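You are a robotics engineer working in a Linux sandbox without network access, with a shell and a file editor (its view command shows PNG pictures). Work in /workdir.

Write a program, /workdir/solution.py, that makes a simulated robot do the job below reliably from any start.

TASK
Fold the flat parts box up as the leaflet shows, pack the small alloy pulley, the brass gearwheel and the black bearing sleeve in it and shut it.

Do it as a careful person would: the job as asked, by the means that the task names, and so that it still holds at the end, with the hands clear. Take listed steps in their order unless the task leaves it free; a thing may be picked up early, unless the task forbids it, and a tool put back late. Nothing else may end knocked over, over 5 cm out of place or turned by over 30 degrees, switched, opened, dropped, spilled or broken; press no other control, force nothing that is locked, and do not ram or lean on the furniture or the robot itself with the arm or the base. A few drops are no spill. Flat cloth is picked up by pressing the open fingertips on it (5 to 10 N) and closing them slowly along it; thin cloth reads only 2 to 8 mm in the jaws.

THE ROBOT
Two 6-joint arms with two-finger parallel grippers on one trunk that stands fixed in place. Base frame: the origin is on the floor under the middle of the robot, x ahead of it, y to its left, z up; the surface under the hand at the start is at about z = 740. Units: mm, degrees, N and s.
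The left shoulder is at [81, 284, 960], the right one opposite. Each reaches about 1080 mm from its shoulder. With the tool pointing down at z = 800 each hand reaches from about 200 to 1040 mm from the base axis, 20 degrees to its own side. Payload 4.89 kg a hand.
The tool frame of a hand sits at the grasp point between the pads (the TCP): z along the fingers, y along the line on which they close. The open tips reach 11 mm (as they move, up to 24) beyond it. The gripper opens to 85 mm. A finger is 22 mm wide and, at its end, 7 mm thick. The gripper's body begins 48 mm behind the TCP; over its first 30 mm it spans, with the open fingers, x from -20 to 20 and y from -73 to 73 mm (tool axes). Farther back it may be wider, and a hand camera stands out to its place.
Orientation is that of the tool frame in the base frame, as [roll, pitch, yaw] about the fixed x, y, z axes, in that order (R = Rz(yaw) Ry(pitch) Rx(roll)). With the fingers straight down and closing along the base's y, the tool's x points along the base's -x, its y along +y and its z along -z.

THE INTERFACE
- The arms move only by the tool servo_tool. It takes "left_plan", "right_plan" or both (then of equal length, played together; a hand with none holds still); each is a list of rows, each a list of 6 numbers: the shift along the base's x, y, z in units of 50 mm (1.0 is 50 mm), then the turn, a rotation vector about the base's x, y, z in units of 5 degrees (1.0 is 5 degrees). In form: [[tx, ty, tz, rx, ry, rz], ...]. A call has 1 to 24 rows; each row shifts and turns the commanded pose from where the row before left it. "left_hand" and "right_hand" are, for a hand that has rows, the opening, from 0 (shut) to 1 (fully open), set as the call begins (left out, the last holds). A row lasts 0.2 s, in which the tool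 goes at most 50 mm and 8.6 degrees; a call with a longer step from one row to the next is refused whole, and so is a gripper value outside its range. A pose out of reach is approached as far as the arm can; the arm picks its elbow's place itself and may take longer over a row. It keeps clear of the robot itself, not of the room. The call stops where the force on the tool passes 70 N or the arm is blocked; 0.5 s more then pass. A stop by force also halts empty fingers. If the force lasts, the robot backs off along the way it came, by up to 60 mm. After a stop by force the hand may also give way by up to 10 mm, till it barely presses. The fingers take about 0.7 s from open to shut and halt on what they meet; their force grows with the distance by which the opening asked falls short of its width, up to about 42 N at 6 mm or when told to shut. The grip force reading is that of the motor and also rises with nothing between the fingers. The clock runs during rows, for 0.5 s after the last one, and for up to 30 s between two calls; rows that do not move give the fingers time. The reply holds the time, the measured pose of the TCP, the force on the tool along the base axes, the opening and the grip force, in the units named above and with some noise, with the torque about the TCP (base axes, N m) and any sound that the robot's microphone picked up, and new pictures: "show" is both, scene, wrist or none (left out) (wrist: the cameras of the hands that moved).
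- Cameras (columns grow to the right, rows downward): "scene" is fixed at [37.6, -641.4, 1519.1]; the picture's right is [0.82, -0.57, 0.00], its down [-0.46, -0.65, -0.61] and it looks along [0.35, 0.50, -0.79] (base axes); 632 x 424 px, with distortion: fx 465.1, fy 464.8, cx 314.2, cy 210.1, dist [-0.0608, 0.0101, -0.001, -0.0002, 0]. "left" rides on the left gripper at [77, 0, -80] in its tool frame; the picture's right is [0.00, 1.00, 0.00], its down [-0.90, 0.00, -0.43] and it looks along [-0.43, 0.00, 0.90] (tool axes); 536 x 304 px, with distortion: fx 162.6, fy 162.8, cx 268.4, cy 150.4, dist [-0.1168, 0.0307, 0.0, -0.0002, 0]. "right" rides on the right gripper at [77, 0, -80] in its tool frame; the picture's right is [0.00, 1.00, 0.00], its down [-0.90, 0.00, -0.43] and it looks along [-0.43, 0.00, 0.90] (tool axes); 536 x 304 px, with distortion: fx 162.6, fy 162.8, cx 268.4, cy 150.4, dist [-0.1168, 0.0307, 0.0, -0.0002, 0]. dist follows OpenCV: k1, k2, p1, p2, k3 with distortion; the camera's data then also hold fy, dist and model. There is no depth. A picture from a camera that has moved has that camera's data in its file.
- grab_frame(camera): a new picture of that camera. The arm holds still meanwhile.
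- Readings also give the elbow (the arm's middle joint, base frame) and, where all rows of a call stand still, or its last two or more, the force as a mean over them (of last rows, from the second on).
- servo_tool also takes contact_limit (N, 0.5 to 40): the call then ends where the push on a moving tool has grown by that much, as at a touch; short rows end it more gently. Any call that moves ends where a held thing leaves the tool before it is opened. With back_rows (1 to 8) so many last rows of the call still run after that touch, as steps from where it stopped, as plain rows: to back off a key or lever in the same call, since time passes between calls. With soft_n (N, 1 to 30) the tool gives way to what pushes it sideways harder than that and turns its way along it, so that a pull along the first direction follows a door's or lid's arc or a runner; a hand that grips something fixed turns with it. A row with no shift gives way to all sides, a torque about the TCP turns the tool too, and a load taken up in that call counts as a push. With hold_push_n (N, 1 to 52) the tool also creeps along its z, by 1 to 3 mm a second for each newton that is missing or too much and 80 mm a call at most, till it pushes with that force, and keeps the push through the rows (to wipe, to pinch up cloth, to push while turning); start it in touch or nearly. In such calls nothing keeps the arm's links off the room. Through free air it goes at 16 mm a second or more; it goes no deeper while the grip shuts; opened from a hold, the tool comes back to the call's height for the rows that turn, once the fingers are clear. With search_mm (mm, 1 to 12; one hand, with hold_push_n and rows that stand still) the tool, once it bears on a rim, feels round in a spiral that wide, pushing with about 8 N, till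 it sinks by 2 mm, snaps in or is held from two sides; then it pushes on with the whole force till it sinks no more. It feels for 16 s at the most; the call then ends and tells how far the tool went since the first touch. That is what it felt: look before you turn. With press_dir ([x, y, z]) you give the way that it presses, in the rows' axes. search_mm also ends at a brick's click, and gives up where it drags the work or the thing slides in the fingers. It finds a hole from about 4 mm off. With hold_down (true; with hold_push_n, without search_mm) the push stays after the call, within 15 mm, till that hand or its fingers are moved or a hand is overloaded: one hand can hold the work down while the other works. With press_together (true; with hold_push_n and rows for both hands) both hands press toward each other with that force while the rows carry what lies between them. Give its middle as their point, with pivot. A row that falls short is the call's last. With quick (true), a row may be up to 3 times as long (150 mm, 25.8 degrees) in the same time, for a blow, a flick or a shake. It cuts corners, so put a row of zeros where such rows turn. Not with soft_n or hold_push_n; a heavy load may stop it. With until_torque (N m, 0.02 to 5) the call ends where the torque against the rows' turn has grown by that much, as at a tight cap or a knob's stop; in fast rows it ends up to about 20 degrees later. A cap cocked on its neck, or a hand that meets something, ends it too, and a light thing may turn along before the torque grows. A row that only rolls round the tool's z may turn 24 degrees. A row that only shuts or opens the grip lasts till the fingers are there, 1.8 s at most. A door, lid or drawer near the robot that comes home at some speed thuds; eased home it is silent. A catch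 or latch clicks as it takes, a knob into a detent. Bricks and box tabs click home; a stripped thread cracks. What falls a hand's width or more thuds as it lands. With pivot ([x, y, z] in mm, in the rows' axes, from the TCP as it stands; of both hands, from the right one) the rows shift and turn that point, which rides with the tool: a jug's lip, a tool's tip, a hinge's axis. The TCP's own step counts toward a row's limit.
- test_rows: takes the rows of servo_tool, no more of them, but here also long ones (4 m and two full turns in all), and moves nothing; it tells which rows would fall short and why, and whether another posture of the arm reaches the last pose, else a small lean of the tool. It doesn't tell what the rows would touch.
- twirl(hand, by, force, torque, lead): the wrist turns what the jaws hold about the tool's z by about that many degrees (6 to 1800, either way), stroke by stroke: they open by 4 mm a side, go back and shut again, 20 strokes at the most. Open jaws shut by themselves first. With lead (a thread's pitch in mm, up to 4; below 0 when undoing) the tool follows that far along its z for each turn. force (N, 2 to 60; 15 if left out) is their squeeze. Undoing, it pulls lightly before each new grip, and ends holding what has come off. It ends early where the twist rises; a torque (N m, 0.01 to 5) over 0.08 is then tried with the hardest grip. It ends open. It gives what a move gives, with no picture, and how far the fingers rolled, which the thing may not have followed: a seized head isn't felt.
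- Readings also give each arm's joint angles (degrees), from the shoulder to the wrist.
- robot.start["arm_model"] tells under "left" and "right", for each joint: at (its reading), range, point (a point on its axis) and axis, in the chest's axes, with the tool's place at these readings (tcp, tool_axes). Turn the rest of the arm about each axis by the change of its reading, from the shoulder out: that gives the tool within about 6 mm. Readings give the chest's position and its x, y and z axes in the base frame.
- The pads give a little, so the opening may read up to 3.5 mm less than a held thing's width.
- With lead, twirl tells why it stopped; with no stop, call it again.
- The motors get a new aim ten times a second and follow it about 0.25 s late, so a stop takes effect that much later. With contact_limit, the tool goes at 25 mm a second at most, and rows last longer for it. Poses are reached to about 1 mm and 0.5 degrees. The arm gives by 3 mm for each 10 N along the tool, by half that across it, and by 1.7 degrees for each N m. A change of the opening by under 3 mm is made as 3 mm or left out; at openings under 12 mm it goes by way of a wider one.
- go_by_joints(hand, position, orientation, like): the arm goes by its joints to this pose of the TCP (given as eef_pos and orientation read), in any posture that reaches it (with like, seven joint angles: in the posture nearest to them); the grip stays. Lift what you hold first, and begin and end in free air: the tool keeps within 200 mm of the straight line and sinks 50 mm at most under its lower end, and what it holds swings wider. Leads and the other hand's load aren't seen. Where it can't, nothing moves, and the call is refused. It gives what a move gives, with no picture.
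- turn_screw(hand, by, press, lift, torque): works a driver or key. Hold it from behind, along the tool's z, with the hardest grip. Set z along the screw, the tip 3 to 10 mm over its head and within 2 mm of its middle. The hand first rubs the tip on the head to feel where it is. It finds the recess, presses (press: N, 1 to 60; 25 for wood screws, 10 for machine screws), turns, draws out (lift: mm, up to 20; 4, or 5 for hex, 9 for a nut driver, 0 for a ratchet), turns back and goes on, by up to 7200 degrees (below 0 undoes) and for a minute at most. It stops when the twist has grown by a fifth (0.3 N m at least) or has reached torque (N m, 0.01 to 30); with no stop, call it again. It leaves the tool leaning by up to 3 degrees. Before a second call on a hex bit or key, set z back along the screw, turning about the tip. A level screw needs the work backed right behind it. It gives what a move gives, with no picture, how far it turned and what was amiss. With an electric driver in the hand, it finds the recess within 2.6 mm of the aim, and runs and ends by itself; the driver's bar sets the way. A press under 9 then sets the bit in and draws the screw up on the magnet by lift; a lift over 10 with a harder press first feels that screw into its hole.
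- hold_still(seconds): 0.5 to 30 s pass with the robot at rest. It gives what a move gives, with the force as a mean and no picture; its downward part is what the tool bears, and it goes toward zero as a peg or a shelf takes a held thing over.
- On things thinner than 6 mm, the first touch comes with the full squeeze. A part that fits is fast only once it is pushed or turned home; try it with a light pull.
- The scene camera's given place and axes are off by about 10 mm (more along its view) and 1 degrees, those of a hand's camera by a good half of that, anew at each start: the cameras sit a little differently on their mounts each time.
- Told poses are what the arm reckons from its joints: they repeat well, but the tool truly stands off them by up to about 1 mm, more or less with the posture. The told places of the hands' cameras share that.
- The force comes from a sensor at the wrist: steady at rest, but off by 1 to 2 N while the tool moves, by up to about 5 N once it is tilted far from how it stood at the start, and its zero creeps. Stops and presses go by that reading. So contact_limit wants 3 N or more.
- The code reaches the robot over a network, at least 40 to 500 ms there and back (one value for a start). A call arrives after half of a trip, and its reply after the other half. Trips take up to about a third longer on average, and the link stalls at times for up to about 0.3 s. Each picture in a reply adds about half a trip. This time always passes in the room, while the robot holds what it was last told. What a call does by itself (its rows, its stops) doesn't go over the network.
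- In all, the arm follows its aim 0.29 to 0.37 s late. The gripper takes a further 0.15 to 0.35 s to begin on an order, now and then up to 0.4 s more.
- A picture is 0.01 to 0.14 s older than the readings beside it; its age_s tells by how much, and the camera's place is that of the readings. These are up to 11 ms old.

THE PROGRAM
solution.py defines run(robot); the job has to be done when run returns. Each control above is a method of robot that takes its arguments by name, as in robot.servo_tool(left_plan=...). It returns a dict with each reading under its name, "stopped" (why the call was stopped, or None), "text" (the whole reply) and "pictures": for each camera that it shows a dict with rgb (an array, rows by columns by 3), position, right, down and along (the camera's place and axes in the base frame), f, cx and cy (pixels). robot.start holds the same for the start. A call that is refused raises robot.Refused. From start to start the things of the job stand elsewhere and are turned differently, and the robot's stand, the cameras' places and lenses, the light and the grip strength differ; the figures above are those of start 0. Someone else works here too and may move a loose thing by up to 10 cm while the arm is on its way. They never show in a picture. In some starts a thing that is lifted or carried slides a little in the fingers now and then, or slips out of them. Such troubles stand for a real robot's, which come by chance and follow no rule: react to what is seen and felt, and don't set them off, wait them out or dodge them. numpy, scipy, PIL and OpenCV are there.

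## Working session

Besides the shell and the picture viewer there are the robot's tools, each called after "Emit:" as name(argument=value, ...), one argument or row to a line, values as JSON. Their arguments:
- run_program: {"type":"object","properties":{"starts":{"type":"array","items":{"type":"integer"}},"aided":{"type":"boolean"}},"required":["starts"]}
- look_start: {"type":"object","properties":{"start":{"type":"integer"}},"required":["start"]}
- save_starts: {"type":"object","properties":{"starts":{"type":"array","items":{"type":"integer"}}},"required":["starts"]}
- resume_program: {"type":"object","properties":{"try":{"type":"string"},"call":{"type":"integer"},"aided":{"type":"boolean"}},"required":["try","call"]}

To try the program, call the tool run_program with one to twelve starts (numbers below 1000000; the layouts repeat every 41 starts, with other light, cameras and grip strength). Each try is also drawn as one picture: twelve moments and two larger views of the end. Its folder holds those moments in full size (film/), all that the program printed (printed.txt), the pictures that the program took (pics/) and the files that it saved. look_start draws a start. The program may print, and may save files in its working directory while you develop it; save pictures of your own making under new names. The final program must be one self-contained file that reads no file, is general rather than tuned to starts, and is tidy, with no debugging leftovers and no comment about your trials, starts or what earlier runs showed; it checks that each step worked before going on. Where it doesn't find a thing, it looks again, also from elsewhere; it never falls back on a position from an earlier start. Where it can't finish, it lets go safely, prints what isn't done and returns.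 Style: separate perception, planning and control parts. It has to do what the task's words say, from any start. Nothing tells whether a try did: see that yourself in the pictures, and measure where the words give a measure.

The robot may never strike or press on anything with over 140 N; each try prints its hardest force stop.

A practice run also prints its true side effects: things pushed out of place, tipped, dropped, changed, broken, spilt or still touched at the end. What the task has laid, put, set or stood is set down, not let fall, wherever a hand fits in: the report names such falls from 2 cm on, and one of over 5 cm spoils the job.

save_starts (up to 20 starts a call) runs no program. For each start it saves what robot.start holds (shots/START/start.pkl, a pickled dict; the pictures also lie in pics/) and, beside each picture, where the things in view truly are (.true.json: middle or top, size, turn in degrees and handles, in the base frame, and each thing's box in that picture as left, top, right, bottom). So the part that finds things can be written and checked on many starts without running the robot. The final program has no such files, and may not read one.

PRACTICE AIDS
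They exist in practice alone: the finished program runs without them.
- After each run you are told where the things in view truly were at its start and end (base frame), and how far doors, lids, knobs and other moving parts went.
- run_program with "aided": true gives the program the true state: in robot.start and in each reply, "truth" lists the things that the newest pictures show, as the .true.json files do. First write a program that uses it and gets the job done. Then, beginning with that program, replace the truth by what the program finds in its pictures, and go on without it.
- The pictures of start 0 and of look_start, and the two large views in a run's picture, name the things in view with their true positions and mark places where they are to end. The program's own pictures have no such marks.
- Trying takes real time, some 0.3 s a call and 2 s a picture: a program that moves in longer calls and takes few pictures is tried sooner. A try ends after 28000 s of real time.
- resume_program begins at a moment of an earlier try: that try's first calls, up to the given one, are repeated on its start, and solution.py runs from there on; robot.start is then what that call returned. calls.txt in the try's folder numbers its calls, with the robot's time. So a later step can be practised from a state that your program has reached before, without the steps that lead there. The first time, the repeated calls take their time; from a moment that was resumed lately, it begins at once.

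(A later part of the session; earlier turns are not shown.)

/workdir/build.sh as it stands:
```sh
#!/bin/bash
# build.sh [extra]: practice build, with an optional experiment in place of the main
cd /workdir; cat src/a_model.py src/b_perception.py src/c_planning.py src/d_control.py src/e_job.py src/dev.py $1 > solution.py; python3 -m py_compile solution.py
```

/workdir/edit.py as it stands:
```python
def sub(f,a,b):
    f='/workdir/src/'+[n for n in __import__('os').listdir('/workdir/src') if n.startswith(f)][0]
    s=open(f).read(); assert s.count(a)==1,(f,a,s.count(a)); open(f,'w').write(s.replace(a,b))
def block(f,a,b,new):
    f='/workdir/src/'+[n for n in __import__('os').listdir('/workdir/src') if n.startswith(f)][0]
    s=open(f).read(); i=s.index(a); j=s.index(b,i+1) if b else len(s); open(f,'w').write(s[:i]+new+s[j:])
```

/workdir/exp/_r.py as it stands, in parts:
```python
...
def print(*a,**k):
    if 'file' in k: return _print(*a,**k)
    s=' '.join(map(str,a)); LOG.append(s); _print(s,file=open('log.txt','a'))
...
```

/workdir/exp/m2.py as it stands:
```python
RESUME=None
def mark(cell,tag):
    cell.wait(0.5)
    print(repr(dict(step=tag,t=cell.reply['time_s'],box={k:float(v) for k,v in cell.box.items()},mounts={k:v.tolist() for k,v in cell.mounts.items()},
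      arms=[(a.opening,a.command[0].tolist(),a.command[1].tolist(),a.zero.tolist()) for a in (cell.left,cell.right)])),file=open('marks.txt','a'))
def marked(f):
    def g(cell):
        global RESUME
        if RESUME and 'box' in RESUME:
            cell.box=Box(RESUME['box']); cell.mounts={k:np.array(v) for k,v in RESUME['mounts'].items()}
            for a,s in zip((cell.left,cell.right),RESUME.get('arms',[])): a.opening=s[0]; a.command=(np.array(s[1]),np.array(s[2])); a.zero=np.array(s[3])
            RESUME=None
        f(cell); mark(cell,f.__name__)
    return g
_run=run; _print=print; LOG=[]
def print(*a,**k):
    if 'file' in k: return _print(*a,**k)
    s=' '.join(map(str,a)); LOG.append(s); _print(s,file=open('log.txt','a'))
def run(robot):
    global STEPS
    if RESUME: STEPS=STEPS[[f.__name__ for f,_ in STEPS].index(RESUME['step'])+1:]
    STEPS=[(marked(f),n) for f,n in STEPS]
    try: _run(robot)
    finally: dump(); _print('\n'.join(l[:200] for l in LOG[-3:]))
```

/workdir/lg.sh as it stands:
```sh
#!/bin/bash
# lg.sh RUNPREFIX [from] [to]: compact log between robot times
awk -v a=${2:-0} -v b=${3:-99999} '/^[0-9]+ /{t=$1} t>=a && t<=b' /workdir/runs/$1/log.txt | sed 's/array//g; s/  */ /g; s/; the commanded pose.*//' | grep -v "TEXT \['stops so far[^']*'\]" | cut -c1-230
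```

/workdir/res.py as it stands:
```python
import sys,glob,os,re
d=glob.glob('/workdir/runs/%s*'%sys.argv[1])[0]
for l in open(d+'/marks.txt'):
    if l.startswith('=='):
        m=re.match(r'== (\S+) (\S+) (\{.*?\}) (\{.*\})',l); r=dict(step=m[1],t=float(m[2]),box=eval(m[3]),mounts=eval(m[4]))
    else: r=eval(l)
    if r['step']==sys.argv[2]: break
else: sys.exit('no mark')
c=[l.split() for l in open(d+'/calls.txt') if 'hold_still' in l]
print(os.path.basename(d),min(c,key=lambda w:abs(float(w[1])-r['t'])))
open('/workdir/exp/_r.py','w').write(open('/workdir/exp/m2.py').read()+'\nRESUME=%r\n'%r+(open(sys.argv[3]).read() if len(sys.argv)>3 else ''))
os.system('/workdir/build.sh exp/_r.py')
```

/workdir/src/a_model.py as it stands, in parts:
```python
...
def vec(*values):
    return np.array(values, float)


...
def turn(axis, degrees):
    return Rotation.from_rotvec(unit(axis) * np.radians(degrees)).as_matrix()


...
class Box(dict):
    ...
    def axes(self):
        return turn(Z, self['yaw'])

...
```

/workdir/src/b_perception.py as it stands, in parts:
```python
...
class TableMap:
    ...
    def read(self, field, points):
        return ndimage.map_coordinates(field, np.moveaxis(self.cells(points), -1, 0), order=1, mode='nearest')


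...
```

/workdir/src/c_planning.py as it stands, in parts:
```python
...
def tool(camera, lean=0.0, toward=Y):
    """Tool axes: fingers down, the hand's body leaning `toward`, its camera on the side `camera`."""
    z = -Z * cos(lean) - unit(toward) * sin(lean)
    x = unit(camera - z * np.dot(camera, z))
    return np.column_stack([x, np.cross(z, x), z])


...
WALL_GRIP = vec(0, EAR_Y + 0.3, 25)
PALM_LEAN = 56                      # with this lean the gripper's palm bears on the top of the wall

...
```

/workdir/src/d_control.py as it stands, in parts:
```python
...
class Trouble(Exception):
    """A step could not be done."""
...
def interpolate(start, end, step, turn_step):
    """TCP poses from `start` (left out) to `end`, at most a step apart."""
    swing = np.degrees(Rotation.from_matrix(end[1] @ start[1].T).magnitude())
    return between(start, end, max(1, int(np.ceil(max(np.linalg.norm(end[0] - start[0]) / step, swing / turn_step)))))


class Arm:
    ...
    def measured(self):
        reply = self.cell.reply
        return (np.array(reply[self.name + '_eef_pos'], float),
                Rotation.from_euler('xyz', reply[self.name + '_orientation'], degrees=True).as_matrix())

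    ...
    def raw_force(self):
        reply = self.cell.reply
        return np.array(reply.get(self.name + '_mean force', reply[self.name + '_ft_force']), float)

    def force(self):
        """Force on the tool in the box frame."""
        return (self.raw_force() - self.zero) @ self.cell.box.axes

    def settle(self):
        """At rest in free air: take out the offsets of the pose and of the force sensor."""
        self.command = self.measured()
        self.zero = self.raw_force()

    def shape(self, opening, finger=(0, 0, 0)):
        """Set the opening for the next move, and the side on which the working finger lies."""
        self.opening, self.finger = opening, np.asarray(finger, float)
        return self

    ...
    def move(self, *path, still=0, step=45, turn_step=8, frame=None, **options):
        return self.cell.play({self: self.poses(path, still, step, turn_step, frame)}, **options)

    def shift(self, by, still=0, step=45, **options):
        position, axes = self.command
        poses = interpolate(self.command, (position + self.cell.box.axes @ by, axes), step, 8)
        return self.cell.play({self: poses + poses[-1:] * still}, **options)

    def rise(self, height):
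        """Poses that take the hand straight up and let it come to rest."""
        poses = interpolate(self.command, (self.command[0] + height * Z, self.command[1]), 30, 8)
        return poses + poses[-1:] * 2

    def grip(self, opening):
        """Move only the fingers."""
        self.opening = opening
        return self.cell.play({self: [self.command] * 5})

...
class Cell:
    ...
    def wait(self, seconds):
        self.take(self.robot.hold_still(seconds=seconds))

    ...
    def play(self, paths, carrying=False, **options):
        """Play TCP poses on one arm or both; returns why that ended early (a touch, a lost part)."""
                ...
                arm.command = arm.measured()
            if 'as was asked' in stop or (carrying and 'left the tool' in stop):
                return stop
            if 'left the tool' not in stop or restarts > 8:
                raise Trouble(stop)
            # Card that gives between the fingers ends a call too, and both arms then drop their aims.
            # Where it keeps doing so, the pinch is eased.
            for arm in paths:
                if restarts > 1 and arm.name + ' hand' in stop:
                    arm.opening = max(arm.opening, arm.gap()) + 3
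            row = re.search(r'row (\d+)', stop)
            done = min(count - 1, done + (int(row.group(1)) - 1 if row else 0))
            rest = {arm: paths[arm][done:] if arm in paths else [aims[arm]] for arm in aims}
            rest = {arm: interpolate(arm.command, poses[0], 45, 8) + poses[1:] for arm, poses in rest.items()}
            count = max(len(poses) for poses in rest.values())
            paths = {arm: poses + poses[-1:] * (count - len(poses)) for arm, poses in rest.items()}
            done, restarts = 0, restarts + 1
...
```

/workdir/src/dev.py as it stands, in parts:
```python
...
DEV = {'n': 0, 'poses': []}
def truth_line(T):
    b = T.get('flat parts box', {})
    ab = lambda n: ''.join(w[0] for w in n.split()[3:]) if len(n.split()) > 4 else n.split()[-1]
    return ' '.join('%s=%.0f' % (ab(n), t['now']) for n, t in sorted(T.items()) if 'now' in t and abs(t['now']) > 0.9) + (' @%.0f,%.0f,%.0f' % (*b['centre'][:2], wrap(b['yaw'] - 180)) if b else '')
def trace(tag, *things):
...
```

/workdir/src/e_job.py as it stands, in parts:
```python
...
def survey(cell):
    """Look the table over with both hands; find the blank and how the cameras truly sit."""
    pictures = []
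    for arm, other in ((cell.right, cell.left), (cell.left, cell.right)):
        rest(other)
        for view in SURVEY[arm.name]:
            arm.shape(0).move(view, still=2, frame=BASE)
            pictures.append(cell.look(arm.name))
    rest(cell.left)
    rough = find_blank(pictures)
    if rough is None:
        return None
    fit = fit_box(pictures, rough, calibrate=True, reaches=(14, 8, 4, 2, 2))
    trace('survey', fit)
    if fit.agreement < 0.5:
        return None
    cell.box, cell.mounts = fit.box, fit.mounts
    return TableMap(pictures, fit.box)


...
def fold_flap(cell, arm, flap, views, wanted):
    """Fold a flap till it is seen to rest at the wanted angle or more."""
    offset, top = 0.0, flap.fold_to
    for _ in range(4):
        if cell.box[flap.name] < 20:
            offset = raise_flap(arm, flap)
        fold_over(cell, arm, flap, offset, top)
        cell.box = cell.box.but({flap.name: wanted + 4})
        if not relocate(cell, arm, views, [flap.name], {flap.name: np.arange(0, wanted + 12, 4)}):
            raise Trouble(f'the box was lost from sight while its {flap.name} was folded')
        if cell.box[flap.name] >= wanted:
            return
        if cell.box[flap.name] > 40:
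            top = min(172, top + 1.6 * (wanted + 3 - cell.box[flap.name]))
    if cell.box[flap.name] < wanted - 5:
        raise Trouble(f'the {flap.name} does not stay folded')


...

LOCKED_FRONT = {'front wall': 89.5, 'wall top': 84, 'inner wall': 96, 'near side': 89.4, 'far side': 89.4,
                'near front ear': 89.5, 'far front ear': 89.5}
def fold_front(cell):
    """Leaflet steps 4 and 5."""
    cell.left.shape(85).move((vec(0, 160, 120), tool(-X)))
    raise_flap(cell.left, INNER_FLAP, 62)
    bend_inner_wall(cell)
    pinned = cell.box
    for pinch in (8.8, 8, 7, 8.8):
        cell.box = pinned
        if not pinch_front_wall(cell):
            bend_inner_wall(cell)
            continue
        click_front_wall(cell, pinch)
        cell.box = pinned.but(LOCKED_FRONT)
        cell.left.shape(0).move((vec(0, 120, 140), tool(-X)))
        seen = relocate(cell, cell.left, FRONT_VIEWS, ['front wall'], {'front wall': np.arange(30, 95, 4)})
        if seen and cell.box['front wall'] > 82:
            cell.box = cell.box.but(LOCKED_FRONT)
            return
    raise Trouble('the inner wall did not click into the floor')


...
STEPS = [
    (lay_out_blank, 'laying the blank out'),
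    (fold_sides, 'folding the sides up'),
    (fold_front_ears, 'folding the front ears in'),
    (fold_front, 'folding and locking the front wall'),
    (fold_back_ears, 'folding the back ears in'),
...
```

```bash
cd /workdir && echo "## 28"; ./lg.sh 068_start28 | grep -v "TRUE\|touch" | cut -c1-150 | head -30
```

```text
## 28
27 survey x=505.3 y=-61.5 yaw=-8.6 agree 0.46 n 1107 [ 1.2 0.2 8.7 -0. 0.4 0.4] [ 5.9 2. -2.7 0.2 0.4 0.3]
58 survey x=505.4 y=-61.7 yaw=-8.6 agree 0.46 n 1091 [ 1.1 -0.1 8.8 -0.1 0.4 0.4] [ 5.9 1.6 -2.9 0.1 0.4 0.3]
89 survey x=505.3 y=-61.5 yaw=-8.6 agree 0.42 n 1094 [ 1. 0.4 8.7 -0. 0.4 0.4] [ 5.7 2.3 -2.8 0.2 0.5 0.3]
120 survey x=505.3 y=-61.5 yaw=-8.5 agree 0.49 n 1130 [ 0.9 0.2 8.8 -0. 0.4 0.4] [ 5.5 2.1 -2.6 0.2 0.5 0.3]
150 survey x=505.5 y=-61.6 yaw=-8.6 agree 0.45 n 1116 [ 1. 0.1 8.7 -0.1 0.4 0.4] [ 6.3 2.1 -2.9 0.2 0.4 0.3]
180 survey x=505.4 y=-61.3 yaw=-8.6 agree 0.51 n 1130 [ 1.4 -0.1 8.6 -0.1 0.4 0.4] [ 5.7 2.2 -2.8 0.2 0.5 0.4]
180 workplace [ 445. -260. 4.] 592.7 0.9
192 look x=505.9 y=-61.1 yaw=-8.5 agree 0.58 n 98 
211 slid l tip [-60.2 -38.8 2. ] F [ 2.7 4.3 10.8] op 0.0 r tip [ 42.4 -520.6 2.8] F [-0.6 6. 12.5] op 0.0
244 survey x=454.9 y=-235.9 yaw=2.1 agree 0.65 n 1169 [ 1.4 -0.3 8.2 -0.1 0.4 0.4] [ 6.3 1.4 -3.5 0. 0.4 0.3]
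244 workplace [ 445. -260. 4.] 22.6 0.1
256 look x=454.4 y=-235.5 yaw=2.2 agree 0.66 n 102 
266 slid l tip [-13.8 147.5 2.3] F [ 3. 4.1 12. ] op 0.0 r tip [ 1. -347.2 3. ] F [ 0.5 5.2 11.4] op 0.0
Stopped: the blank was not found, or could not be slid to a free place. Not done: laying the blank out; folding the sides up; folding the front ears i
```

```bash
cd /workdir; python3 - <<'E'
import glob,re
for d in sorted(glob.glob('/workdir/runs/0[5-9]*/log.txt')):
    L=open(d).read().split('\n'); out=[]; prev=None; z0=None;armed=False
    for i,l in enumerate(L):
        m=re.search(r'(press|leaned) l tip \[(.*?)\] F \[(.*?)\] op (\S+)',l)
        if m:
            t=list(map(float,m[2].split())); F=list(map(float,m[3].split()))
            if m[1]=='leaned':
                if prev and armed: out.append('FAIL(%.0f z%.1f op%s)'%(prev[1][2],prev[0][2],prev[2]))
                z0=F[2]; armed=True; out.append('z0=%.0f'%z0)
            prev=(t,F,m[4])
        if 'heard' in l and prev and armed:
            out.append('%dclick>%.0f z%.1f y%.1f op%s'%(l.count('click'),prev[1][2],prev[0][2],prev[0][1],prev[2])); 
            if ' '.join(out).count('click')>1 or l.count('click')>1: armed=False
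    if armed: out.append('FAIL(%.0f z%.1f op%s)'%(prev[1][2],prev[0][2],prev[2]))
    if out: print(d.split('/')[-2],*out)
E
```

```text
053_start1 z0=3 2click>52 z24.1 y84.5 op9.6
053_start20 z0=19 FAIL(61 z37.5 op49.2)
053_start6 z0=0 2click>57 z23.9 y82.8 op9.7
060_start19 z0=2 FAIL(63 z24.7 op9.1)
060_start22 z0=4 2click>43 z24.9 y83.0 op9.1
060_start32 z0=1 2click>58 z24.2 y83.0 op9.5
060_start38 z0=6 FAIL(61 z24.7 op9.1)
060_start39 z0=4 2click>44 z23.9 y83.5 op9.2
060_start6 z0=1 2click>59 z24.3 y82.9 op9.2
065_start32 z0=2 FAIL(61 z21.4 op10.9) z0=-0 FAIL(62 z22.2 op10.5) z0=-0 2click>35 z23.9 y83.0 op9.2
065_start38 z0=4 2click>48 z22.0 y83.5 op10.5
065_start39 z0=4 2click>44 z21.7 y82.4 op10.6
065_start6 z0=2 2click>49 z23.4 y80.8 op10.0
068_start18 z0=1 2click>48 z22.9 y83.6 op10.4
068_start19 z0=2 2click>38 z24.4 y83.7 op9.6
068_start22 z0=7 2click>35 z25.5 y83.0 op9.1
068_start26 z0=1 2click>30 z23.1 y82.2 op9.9
068_start35 z0=2 FAIL(61 z21.8 op14.1) z0=0 FAIL(63 z21.0 op11.7) z0=-0 2click>42 z23.3 y81.6 op10.5
068_start39 z0=4 FAIL(62 z20.5 op13.5) z0=1 FAIL(61 z20.9 op10.6) z0=1 FAIL(60 z21.2 op10.9) z0=1 FAIL(62 z20.9 op11.2)
068_start40 z0=-6 FAIL(60 z20.7 op10.9)
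068_start6 z0=6 2click>38 z23.0 y83.2 op10.0
068_start9 z0=2 2click>32 z24.5 y82.5 op9.6
```

```bash
cd /workdir
python3 - <<'E'
from edit import *
sub('e_',"if fit.agreement < 0.5:\n        return None","if fit.agreement < 0.3 or fit.count < 500:\n        return None")
sub('d_',"if restarts > 1 and","if restarts > 4 and")
E
cat > exp/x_click.py <<'E'
def tr(tag,cell):
    arm=cell.left; M=np.array(cell.reply['left_moment'])@cell.box.axes
    r=cell.robot.grab_frame(camera='scene'); T={t['name']:t for t in r['truth']}
    ax=cell.box.axes.T@arm.measured()[1]
    trace(tag,arm,'M',np.round(M-DEV.get('M0',0),2).tolist(),'lean %.1f'%np.degrees(np.arccos(-ax[2,2])),' '.join(w for w in truth_line(T).split() if w[:2] in('fw','wt','iw')))
def click_front_wall(cell, pinch):
    arm, leaning = cell.left, tool(-X, 54, X)
    G=WALL_GRIP-10*X
    arm.shape(12).move((WALL_GRIP + 4 * Z, tool(-X)), (G + 6 * Z, leaning), turn_step=4, still=3)
    DEV['M0']=np.array(cell.reply['left_moment'])@cell.box.axes
    tr('  leaned', cell)
    heard = len(cell.sounds)
    for _ in range(10):
        if arm.force()[2]>14: break
        arm.shift(-3*Z,still=3)
    tr('  palm',cell)
    arm.grip(0); tr('  pinched',cell)
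    arm.shift(-6*Z,still=3); tr('  load',cell)
    for k in range(10):
        p,a=arm.command
        dz=np.clip((arm.force()[2]-35)/3.5,-3,3)
        cell.play({arm:[(p+dz*Z,turn(cell.box.axes@Y,1.5)@a)]*4})
        tr('  lever',cell)
        if ' '.join(cell.sounds[heard:]).count('click')>1: break
    cell.wait(3)
    arm.shift(arm.force()[2] / 2.7 * Z, step=5, still=2); tr('  unload',cell)
    arm.grip(40)
    arm.move((G + 12 * Z, leaning), (WALL_GRIP + 50 * Z, tool(-X, 30, X)), (WALL_GRIP + 95 * Z, tool(-X)), still=2)
    arm.settle(); tr('  out',cell)
    raise Trouble('exp')
E
python3 res.py 068_start40 fold_front_ears exp/x_click.py;  python3 res.py 068_start39 fold_front_ears exp/x_click.py
```

```text
068_start40 ['121', '267.9', 's', 'hold_still']
068_start39 ['121', '274.2', 's', 'hold_still']
```

Emit:
resume_program(
  try="068_start39",
  call=121,
  aided=true,
)

```text
start 39: the program ran to its end; ended at 386 s after 61 calls; force stops 0; side effects: none; picture: runs/069_start39/film.png
truly, at the start (base frame, mm): flat parts box middle [403.0, -144.0, 741.0], turned -173.0 degrees; small alloy pulley middle [353.0, 77.0, 748.0], turned 168.0 degrees; flat parts box inside top [404.0, -146.0, 743.0], turned -173.0 degrees; brass gearwheel middle [635.0, 19.0, 748.0], turned -135.0 degrees; black bearing sleeve middle [446.0, 127.0, 748.0], turned -9.0 degrees; leaflet middle [728.0, -277.0, 873.0], turned -105.0 degrees; flat parts box left front ear middle [507.0, -18.0, 741.0], turned to -0.0 degrees (shut 90.0, open 0.0); flat parts box left lid wing middle [538.0, -354.0, 741.0], turned to 0.0 degrees (shut 90.0, open 0.0); flat parts box inner wall middle [382.0, 27.0, 741.0], turned to -0.0 degrees (shut 90.0, open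 0.0); flat parts box wall top middle [386.0, -2.0, 741.0], turned to -0.0 degrees (shut 90.0, open 0.0); flat parts box left back ear middle [534.0, -242.0, 741.0], turned to 0.0 degrees (shut 90.0, open 0.0); flat parts box front wall middle [390.0, -32.0, 741.0], turned to -0.0 degrees (shut 90.0, open 0.0); flat parts box left side middle [521.0, -130.0, 741.0], turned to 0.0 degrees (shut 90.0, open 0.0); flat parts box lid middle [430.0, -364.0, 741.0], turned to 0.0 degrees (shut 90.0, open 0.0); flat parts box lid flap middle [443.0, -467.0, 741.0], turned to 0.0 degrees (shut 90.0, open 0.0); flat parts box back wall middle [417.0, -257.0, 741.0], turned to -0.0 degrees (shut 90.0, open 0.0)
truly, at the end (base frame, mm): flat parts box middle [411.0, -287.0, 741.0], turned -176.0 degrees; small alloy pulley middle [353.0, 77.0, 748.0], turned 168.0 degrees; flat parts box inside top [411.0, -289.0, 743.0], turned -176.0 degrees; brass gearwheel middle [635.0, 19.0, 748.0], turned -135.0 degrees; black bearing sleeve middle [446.0, 127.0, 748.0], turned -9.0 degrees; flat parts box lid flap middle [433.0, -611.0, 742.0], turned to 0.0 degrees (shut 90.0, open 0.0); flat parts box left lid wing middle [533.0, -504.0, 742.0], turned to 0.0 degrees (shut 90.0, open 0.0); flat parts box lid middle [426.0, -508.0, 742.0], turned to -0.2 degrees (shut 90.0, open 0.0); flat parts box left back ear middle [527.0, -387.0, 768.0], turned to -35.5 degrees (shut 90.0, open 0.0); flat parts box right lid wing middle [319.0, -519.0, 742.0], turned to 0.0 degrees (shut 90.0, open 0.0); flat parts box back wall middle [418.0, -400.0, 742.0], turned to 0.2 degrees (shut 90.0, open 0.0); flat parts box right back ear middle [310.0, -402.0, 768.0], turned to -33.9 degrees (shut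 90.0, open 0.0); flat parts box left side middle [503.0, -281.0, 768.0], turned to 89.1 degrees (shut 90.0, open 0.0); leaflet middle [728.0, -277.0, 873.0], turned -105.0 degrees; flat parts box right side middle [319.0, -294.0, 768.0], turned to 89.1 degrees (shut 90.0, open 0.0)
truly, parts that move: flat parts box left front ear turns from 90 (shut) to 0 (open) degrees: -0 at the start, -68.1 to 143.8 on the way, 89.6 at the end; flat parts box left lid wing turns from 90 (shut) to 0 (open) degrees: 0 at the start, 0 to 0.1 on the way, 0 at the end; flat parts box inner wall turns from 90 (shut) to 0 (open) degrees: -0 at the start, -0 to 128.8 on the way, 94.5 at the end; flat parts box wall top turns from 90 (shut) to 0 (open) degrees: -0 at the start, -0.4 to 86.2 on the way, 84.7 at the end; flat parts box left back ear turns from 90 (shut) to 0 (open) degrees: 0 at the start, -68 to 0.1 on the way, -35.5 at the end; flat parts box front wall turns from 90 (shut) to 0 (open) degrees: -0 at the start, -0.1 to 90.5 on the way, 89.5 at the end; flat parts box left side turns from 90 (shut) to 0 (open) degrees: 0 at the start, 0 to 157.8 on the way, 89.1 at the end; flat parts box lid turns from 90 (shut) to 0 (open) degrees: 0 at the start, -0.3 to 0 on the way, -0.2 at the end
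369   unload l tip [-10.4  83.6  25.4] F [-1.8  1.5  2.9] op 9.6 M [0.09, -1.7, -0.28] lean 56.9 fw=90 iw=94 wt=86
375   out l tip [ -0.3  83.7 120.6] F [0. 0. 0.] op 40.3 M [0.09, 0.12, -0.18] lean 0.2 fw=90 iw=94 wt=85
Stopped: exp. Not done: folding and locking the front wall; folding the back ears in; folding the back wall up; folding the lid's wings and tuck; packing the pulley, the gearwheel and the sleeve; shut
```

```bash
cd /workdir && cat > cl.sh <<'E'
#!/bin/bash
./lg.sh $1 | sed -n '/leaned/,$p' | cut -c1-170 | sed "s/ TEXT \['stopped in row/ STOP/; s/(left hand): the held thing left the tool//" | head -${2:-40}
E
chmod +x cl.sh; ./cl.sh 069_start39
```

```text
344 leaned l tip [-8.4 81.8 32.1] F [ 2.8 -1.6 4.5] op 13.2 M [0.0, 0.0, 0.0] lean 53.9 fw=90 iw=122 wt=50
 STOP 3 
351 palm l tip [-9.6 82.3 24.2] F [-3.5 0.4 14.7] op 11.9 M [0.05, -0.48, -0.05] lean 52.9 fw=90 iw=120 wt=56
354 pinched l tip [-9.6 83.5 23.9] F [-1.4 0.7 14.2] op 9.2 M [0.51, -0.02, -0.7] lean 52.9 fw=90 iw=120 wt=59
356 load l tip [-9.5 83.5 23.5] F [-4.2 4. 30.3] op 9.2 M [0.33, -0.34, -0.42] lean 52.9 fw=90 iw=119 wt=61
358 lever l tip [-9.5 83.6 23.3] F [-7.4 7.1 35. ] op 9.2 M [0.33, -1.02, -0.51] lean 53.0 fw=90 iw=118 wt=62
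360 lever l tip [-9.5 83.6 23.3] F [-6.8 6.7 35.1] op 9.2 M [0.29, -1.75, -0.52] lean 53.2 fw=90 iw=116 wt=63
362 lever l tip [-9.7 83.5 23.3] F [-7.8 8.7 32.5] op 9.6 M [0.28, -2.29, -0.44] lean 54.0 fw=90 iw=106 wt=74
 TEXT ['heard: click, click']
363 lever l tip [-9.8 83.5 23.4] F [-9.3 7.8 34.1] op 9.6 M [0.35, -2.18, -0.77] lean 54.9 fw=90 iw=99 wt=82
369 unload l tip [-10.4 83.6 25.4] F [-1.8 1.5 2.9] op 9.6 M [0.09, -1.7, -0.28] lean 56.9 fw=90 iw=94 wt=86
375 out l tip [ -0.3 83.7 120.6] F [0. 0. 0.] op 40.3 M [0.09, 0.12, -0.18] lean 0.2 fw=90 iw=94 wt=85
Stopped: exp. Not done: folding and locking the front wall; folding the back ears in; folding the back wall up; folding the lid's wings and tuck; packing the pulley, the 
```

```bash
cd /workdir && python3 - <<'E'
from edit import *
block('e_','def click_front_wall','LOCKED_FRONT =','''def click_front_wall(cell):
    """Leaflet step 5: press the top of the wall down with the palm till its tabs click into the floor.

    The pinch keeps the tabs over their slots. As the pads then cannot slide, the hand levers about them.
    """
    arm, leaning = cell.left, tool(-X, PALM_LEAN, X)
    arm.shape(12).move((WALL_GRIP + 4 * Z, tool(-X)), (PALM_GRIP + 6 * Z, leaning), turn_step=4, still=3)
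    trace('  leaned', arm)
    arm.zero, free_torque, heard = arm.raw_force(), arm.torque(), len(cell.sounds)
    for _ in range(7):
        arm.shift(-3 * Z, still=3)
        if arm.force()[2] > 12:
            break
    arm.grip(0)
    trace('  pinched', arm)
    seated = 0
    for _ in range(14):
        arm.lever(1.5 * Y, np.clip((arm.force()[2] - 35) / 3.5, -5, 3) * Z)
        twist = (free_torque - arm.torque())[1]
        trace('  lever', arm, twist)
        seated += ' '.join(cell.sounds[heard:]).count('click') > 1
        if twist > (2.6 if seated > 1 else 4.2):
            break
    cell.wait(2)
    arm.lever(-1.7 * twist * Y, arm.force()[2] / 2.7 * Z)
    trace('  eased', arm)
    arm.grip(40)
    arm.move((PALM_GRIP + 12 * Z, leaning), (WALL_GRIP + 50 * Z, tool(-X, 30, X)), (WALL_GRIP + 95 * Z, tool(-X)),
             still=2)
    arm.settle()


''')
sub('e_',"for pinch in (8.8, 8, 7, 8.8):","for _ in range(4):")
sub('e_',"click_front_wall(cell, pinch)","click_front_wall(cell)")
sub('c_',"PALM_LEAN = 56                      # with this lean the gripper's palm bears on the top of the wall",
 "PALM_GRIP, PALM_LEAN = WALL_GRIP - 10 * X, 54       # from here the gripper's palm bears on the top of the wall")
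sub('d_','''    def settle(self):''','''    def torque(self):
        """Torque about the TCP in the box frame (N m)."""
        return np.array(self.cell.reply[self.name + '_moment'], float) @ self.cell.box.axes

    def settle(self):''')
sub('d_','''    def rise(self, height):''','''    def lever(self, by, shift):
        """Turn a little about the TCP (a rotation vector in the box frame) while shifting it."""
        (position, axes), frame = self.command, self.cell.box.axes
        end = position + frame @ shift, Rotation.from_rotvec(frame @ np.radians(by)).as_matrix() @ axes
        return self.cell.play({self: interpolate(self.command, end, 5, 2) + [end] * 3})

    def rise(self, height):''')
E
cat > exp/x_stop.py <<'E'
def _stop(cell): raise Trouble('exp')
STEPS[4]=(_stop,'x')
E
python3 res.py 068_start40 fold_front_ears exp/x_stop.py
```

```text
068_start40 ['121', '267.9', 's', 'hold_still']
```

Emit:
resume_program(
  try="068_start40",
  call=121,
  aided=true,
)

```text
start 40: the program ran to its end; ended at 383 s after 55 calls; force stops 0; side effects: none; picture: runs/070_start40/film.png
truly, at the start (base frame, mm): flat parts box middle [526.0, -208.0, 741.0], turned 148.0 degrees; small alloy pulley middle [491.0, 70.0, 748.0], turned 108.0 degrees; flat parts box inside top [525.0, -210.0, 743.0], turned 148.0 degrees; brass gearwheel middle [390.0, 171.0, 748.0], turned 63.0 degrees; black bearing sleeve middle [579.0, 40.0, 748.0], turned -10.0 degrees; flat parts box left back ear middle [567.0, -366.0, 741.0], turned to 0.0 degrees (shut 90.0, open 0.0); flat parts box left side middle [627.0, -271.0, 741.0], turned to 0.0 degrees (shut 90.0, open 0.0); flat parts box left lid wing middle [499.0, -456.0, 741.0], turned to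 0.0 degrees (shut 90.0, open 0.0); flat parts box left front ear middle [686.0, -175.0, 741.0], turned to -0.0 degrees (shut 90.0, open 0.0); flat parts box back wall middle [467.0, -305.0, 741.0], turned to -0.0 degrees (shut 90.0, open 0.0); flat parts box inner wall middle [617.0, -62.0, 741.0], turned to -0.0 degrees (shut 90.0, open 0.0); leaflet middle [872.0, -122.0, 873.0], turned -94.0 degrees; flat parts box wall top middle [602.0, -87.0, 741.0], turned to -0.0 degrees (shut 90.0, open 0.0); flat parts box lid middle [410.0, -397.0, 741.0], turned to 0.0 degrees (shut 90.0, open 0.0); flat parts box right front ear middle [485.0, -51.0, 741.0], turned to -0.0 degrees (shut 90.0, open 0.0); flat parts box front wall middle [586.0, -112.0, 741.0], turned to -0.0 degrees (shut 90.0, open 0.0)
truly, at the end (base frame, mm): flat parts box middle [483.0, -260.0, 741.0], turned -180.0 degrees; small alloy pulley middle [491.0, 70.0, 748.0], turned 108.0 degrees; flat parts box inside top [483.0, -261.0, 743.0], turned -180.0 degrees; brass gearwheel middle [390.0, 171.0, 748.0], turned 63.0 degrees; black bearing sleeve middle [579.0, 40.0, 748.0], turned -10.0 degrees; flat parts box lid flap middle [486.0, -584.0, 742.0], turned to 0.0 degrees (shut 90.0, open 0.0); flat parts box lid middle [485.0, -481.0, 742.0], turned to -0.1 degrees (shut 90.0, open 0.0); flat parts box left lid wing middle [593.0, -483.0, 742.0], turned to 0.1 degrees (shut 90.0, open 0.0); flat parts box right lid wing middle [377.0, -485.0, 742.0], turned to 0.0 degrees (shut 90.0, open 0.0); flat parts box left back ear middle [593.0, -366.0, 768.0], turned to -35.5 degrees (shut 90.0, open 0.0); flat parts box back wall middle [484.0, -373.0, 742.0], turned to 0.1 degrees (shut 90.0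, open 0.0); flat parts box right back ear middle [376.0, -368.0, 768.0], turned to -33.4 degrees (shut 90.0, open 0.0); flat parts box left side middle [575.0, -259.0, 768.0], turned to 89.2 degrees (shut 90.0, open 0.0); flat parts box right side middle [391.0, -260.0, 768.0], turned to 89.2 degrees (shut 90.0, open 0.0)
truly, parts that move: flat parts box left back ear turns from 90 (shut) to 0 (open) degrees: 0 at the start, -68.1 to 0.1 on the way, -35.5 at the end; flat parts box left side turns from 90 (shut) to 0 (open) degrees: 0 at the start, 0 to 157.8 on the way, 89.2 at the end; flat parts box left lid wing turns from 90 (shut) to 0 (open) degrees: 0 at the start, 0 to 0.1 on the way, 0.1 at the end; flat parts box left front ear turns from 90 (shut) to 0 (open) degrees: -0 at the start, -68.2 to 146 on the way, 89.6 at the end; flat parts box back wall turns from 90 (shut) to 0 (open) degrees: -0 at the start, -0 to 0.4 on the way, 0.1 at the end; flat parts box inner wall turns from 90 (shut) to 0 (open) degrees: -0 at the start, -0 to 127.7 on the way, 90.4 at the end; flat parts box wall top turns from 90 (shut) to 0 (open) degrees: -0 at the start, -0.3 to 90.4 on the way, 88.9 at the end; flat parts box lid turns from 90 (shut) to 0 (open) degrees: 0 at the start, -0.4 to 0 on the way, -0.1 at the end
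371 look x=486.3 y=-260.4 yaw=0.8 front wall=90.6 agree 0.87 n 94 
      TRUE fw=90 iw=90 lbe=-36 lfe=90 ls=89 rbe=-33 rfe=90 rs=89 wt=89 @485,-260,0
Stopped: exp. Not done: x; folding the back wall up; folding the lid's wings and tuck; packing the pulley, the gearwheel and the sleeve; shutting the lid.
```

```bash
cd /workdir && ./cl.sh 070_start40
```

```text
336 leaned l tip [-9.6 82.6 31.7] F [ 2.1 -5.3 -4.2] op 12.5
345 pinched l tip [-10.2 84. 23.7] F [-4.9 4.8 13.2] op 9.3
347 lever l tip [-10.1 84. 23.7] F [-9.7 8.8 24.4] op 9.3 1.4
348 lever l tip [-10.1 83.9 23.7] F [-14.8 13.5 33.9] op 9.3 1.9
350 lever l tip [-10. 83.8 23.6] F [-17.3 17. 35.2] op 9.3 2.6
351 lever l tip [-9.8 83.3 24. ] F [-19.3 18.8 32.7] op 9.3 3.2
 TEXT ['heard: click, click']
353 lever l tip [-10.1 83.1 24.6] F [-21.8 24.1 33. ] op 9.6 3.1
354 lever l tip [-5.7 79.9 25.4] F [-27.8 31.8 40.6] op 9.6 3.9
359 eased l tip [-9.7 82.8 25.7] F [ 5.9 -2.8 -1.6] op 9.6
371 look x=486.3 y=-260.4 yaw=0.8 front wall=90.6 agree 0.87 n 94 
 TRUE fw=90 iw=90 lbe=-36 lfe=90 ls=89 rbe=-33 rfe=90 rs=89 wt=89 @485,-260,0
Stopped: exp. Not done: x; folding the back wall up; folding the lid's wings and tuck; packing the pulley, the gearwheel and the sleeve; shutting the lid.
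```

```bash
cd /workdir && python3 - <<'E'
from edit import *
sub('e_',"arm.lever(1.5 * Y, np.clip((arm.force()[2] - 35) / 3.5, -5, 3) * Z)","arm.lever(1.5 * Y, np.clip((arm.force() - vec(0, 5, 35)) / vec(10, 10, 3.5), -5, 3))")
sub('e_',"    seated = 0\n","")
sub('e_',"""        seated += ' '.join(cell.sounds[heard:]).count('click') > 1
        if twist > (2.6 if seated > 1 else 4.2):""","""        if twist > (2.7 if ' '.join(cell.sounds[heard:]).count('click') > 1 else 4.5):""")
E
cp -r src bak/src_071; ./build.sh exp/m2.py
```

```text
(no output)
```

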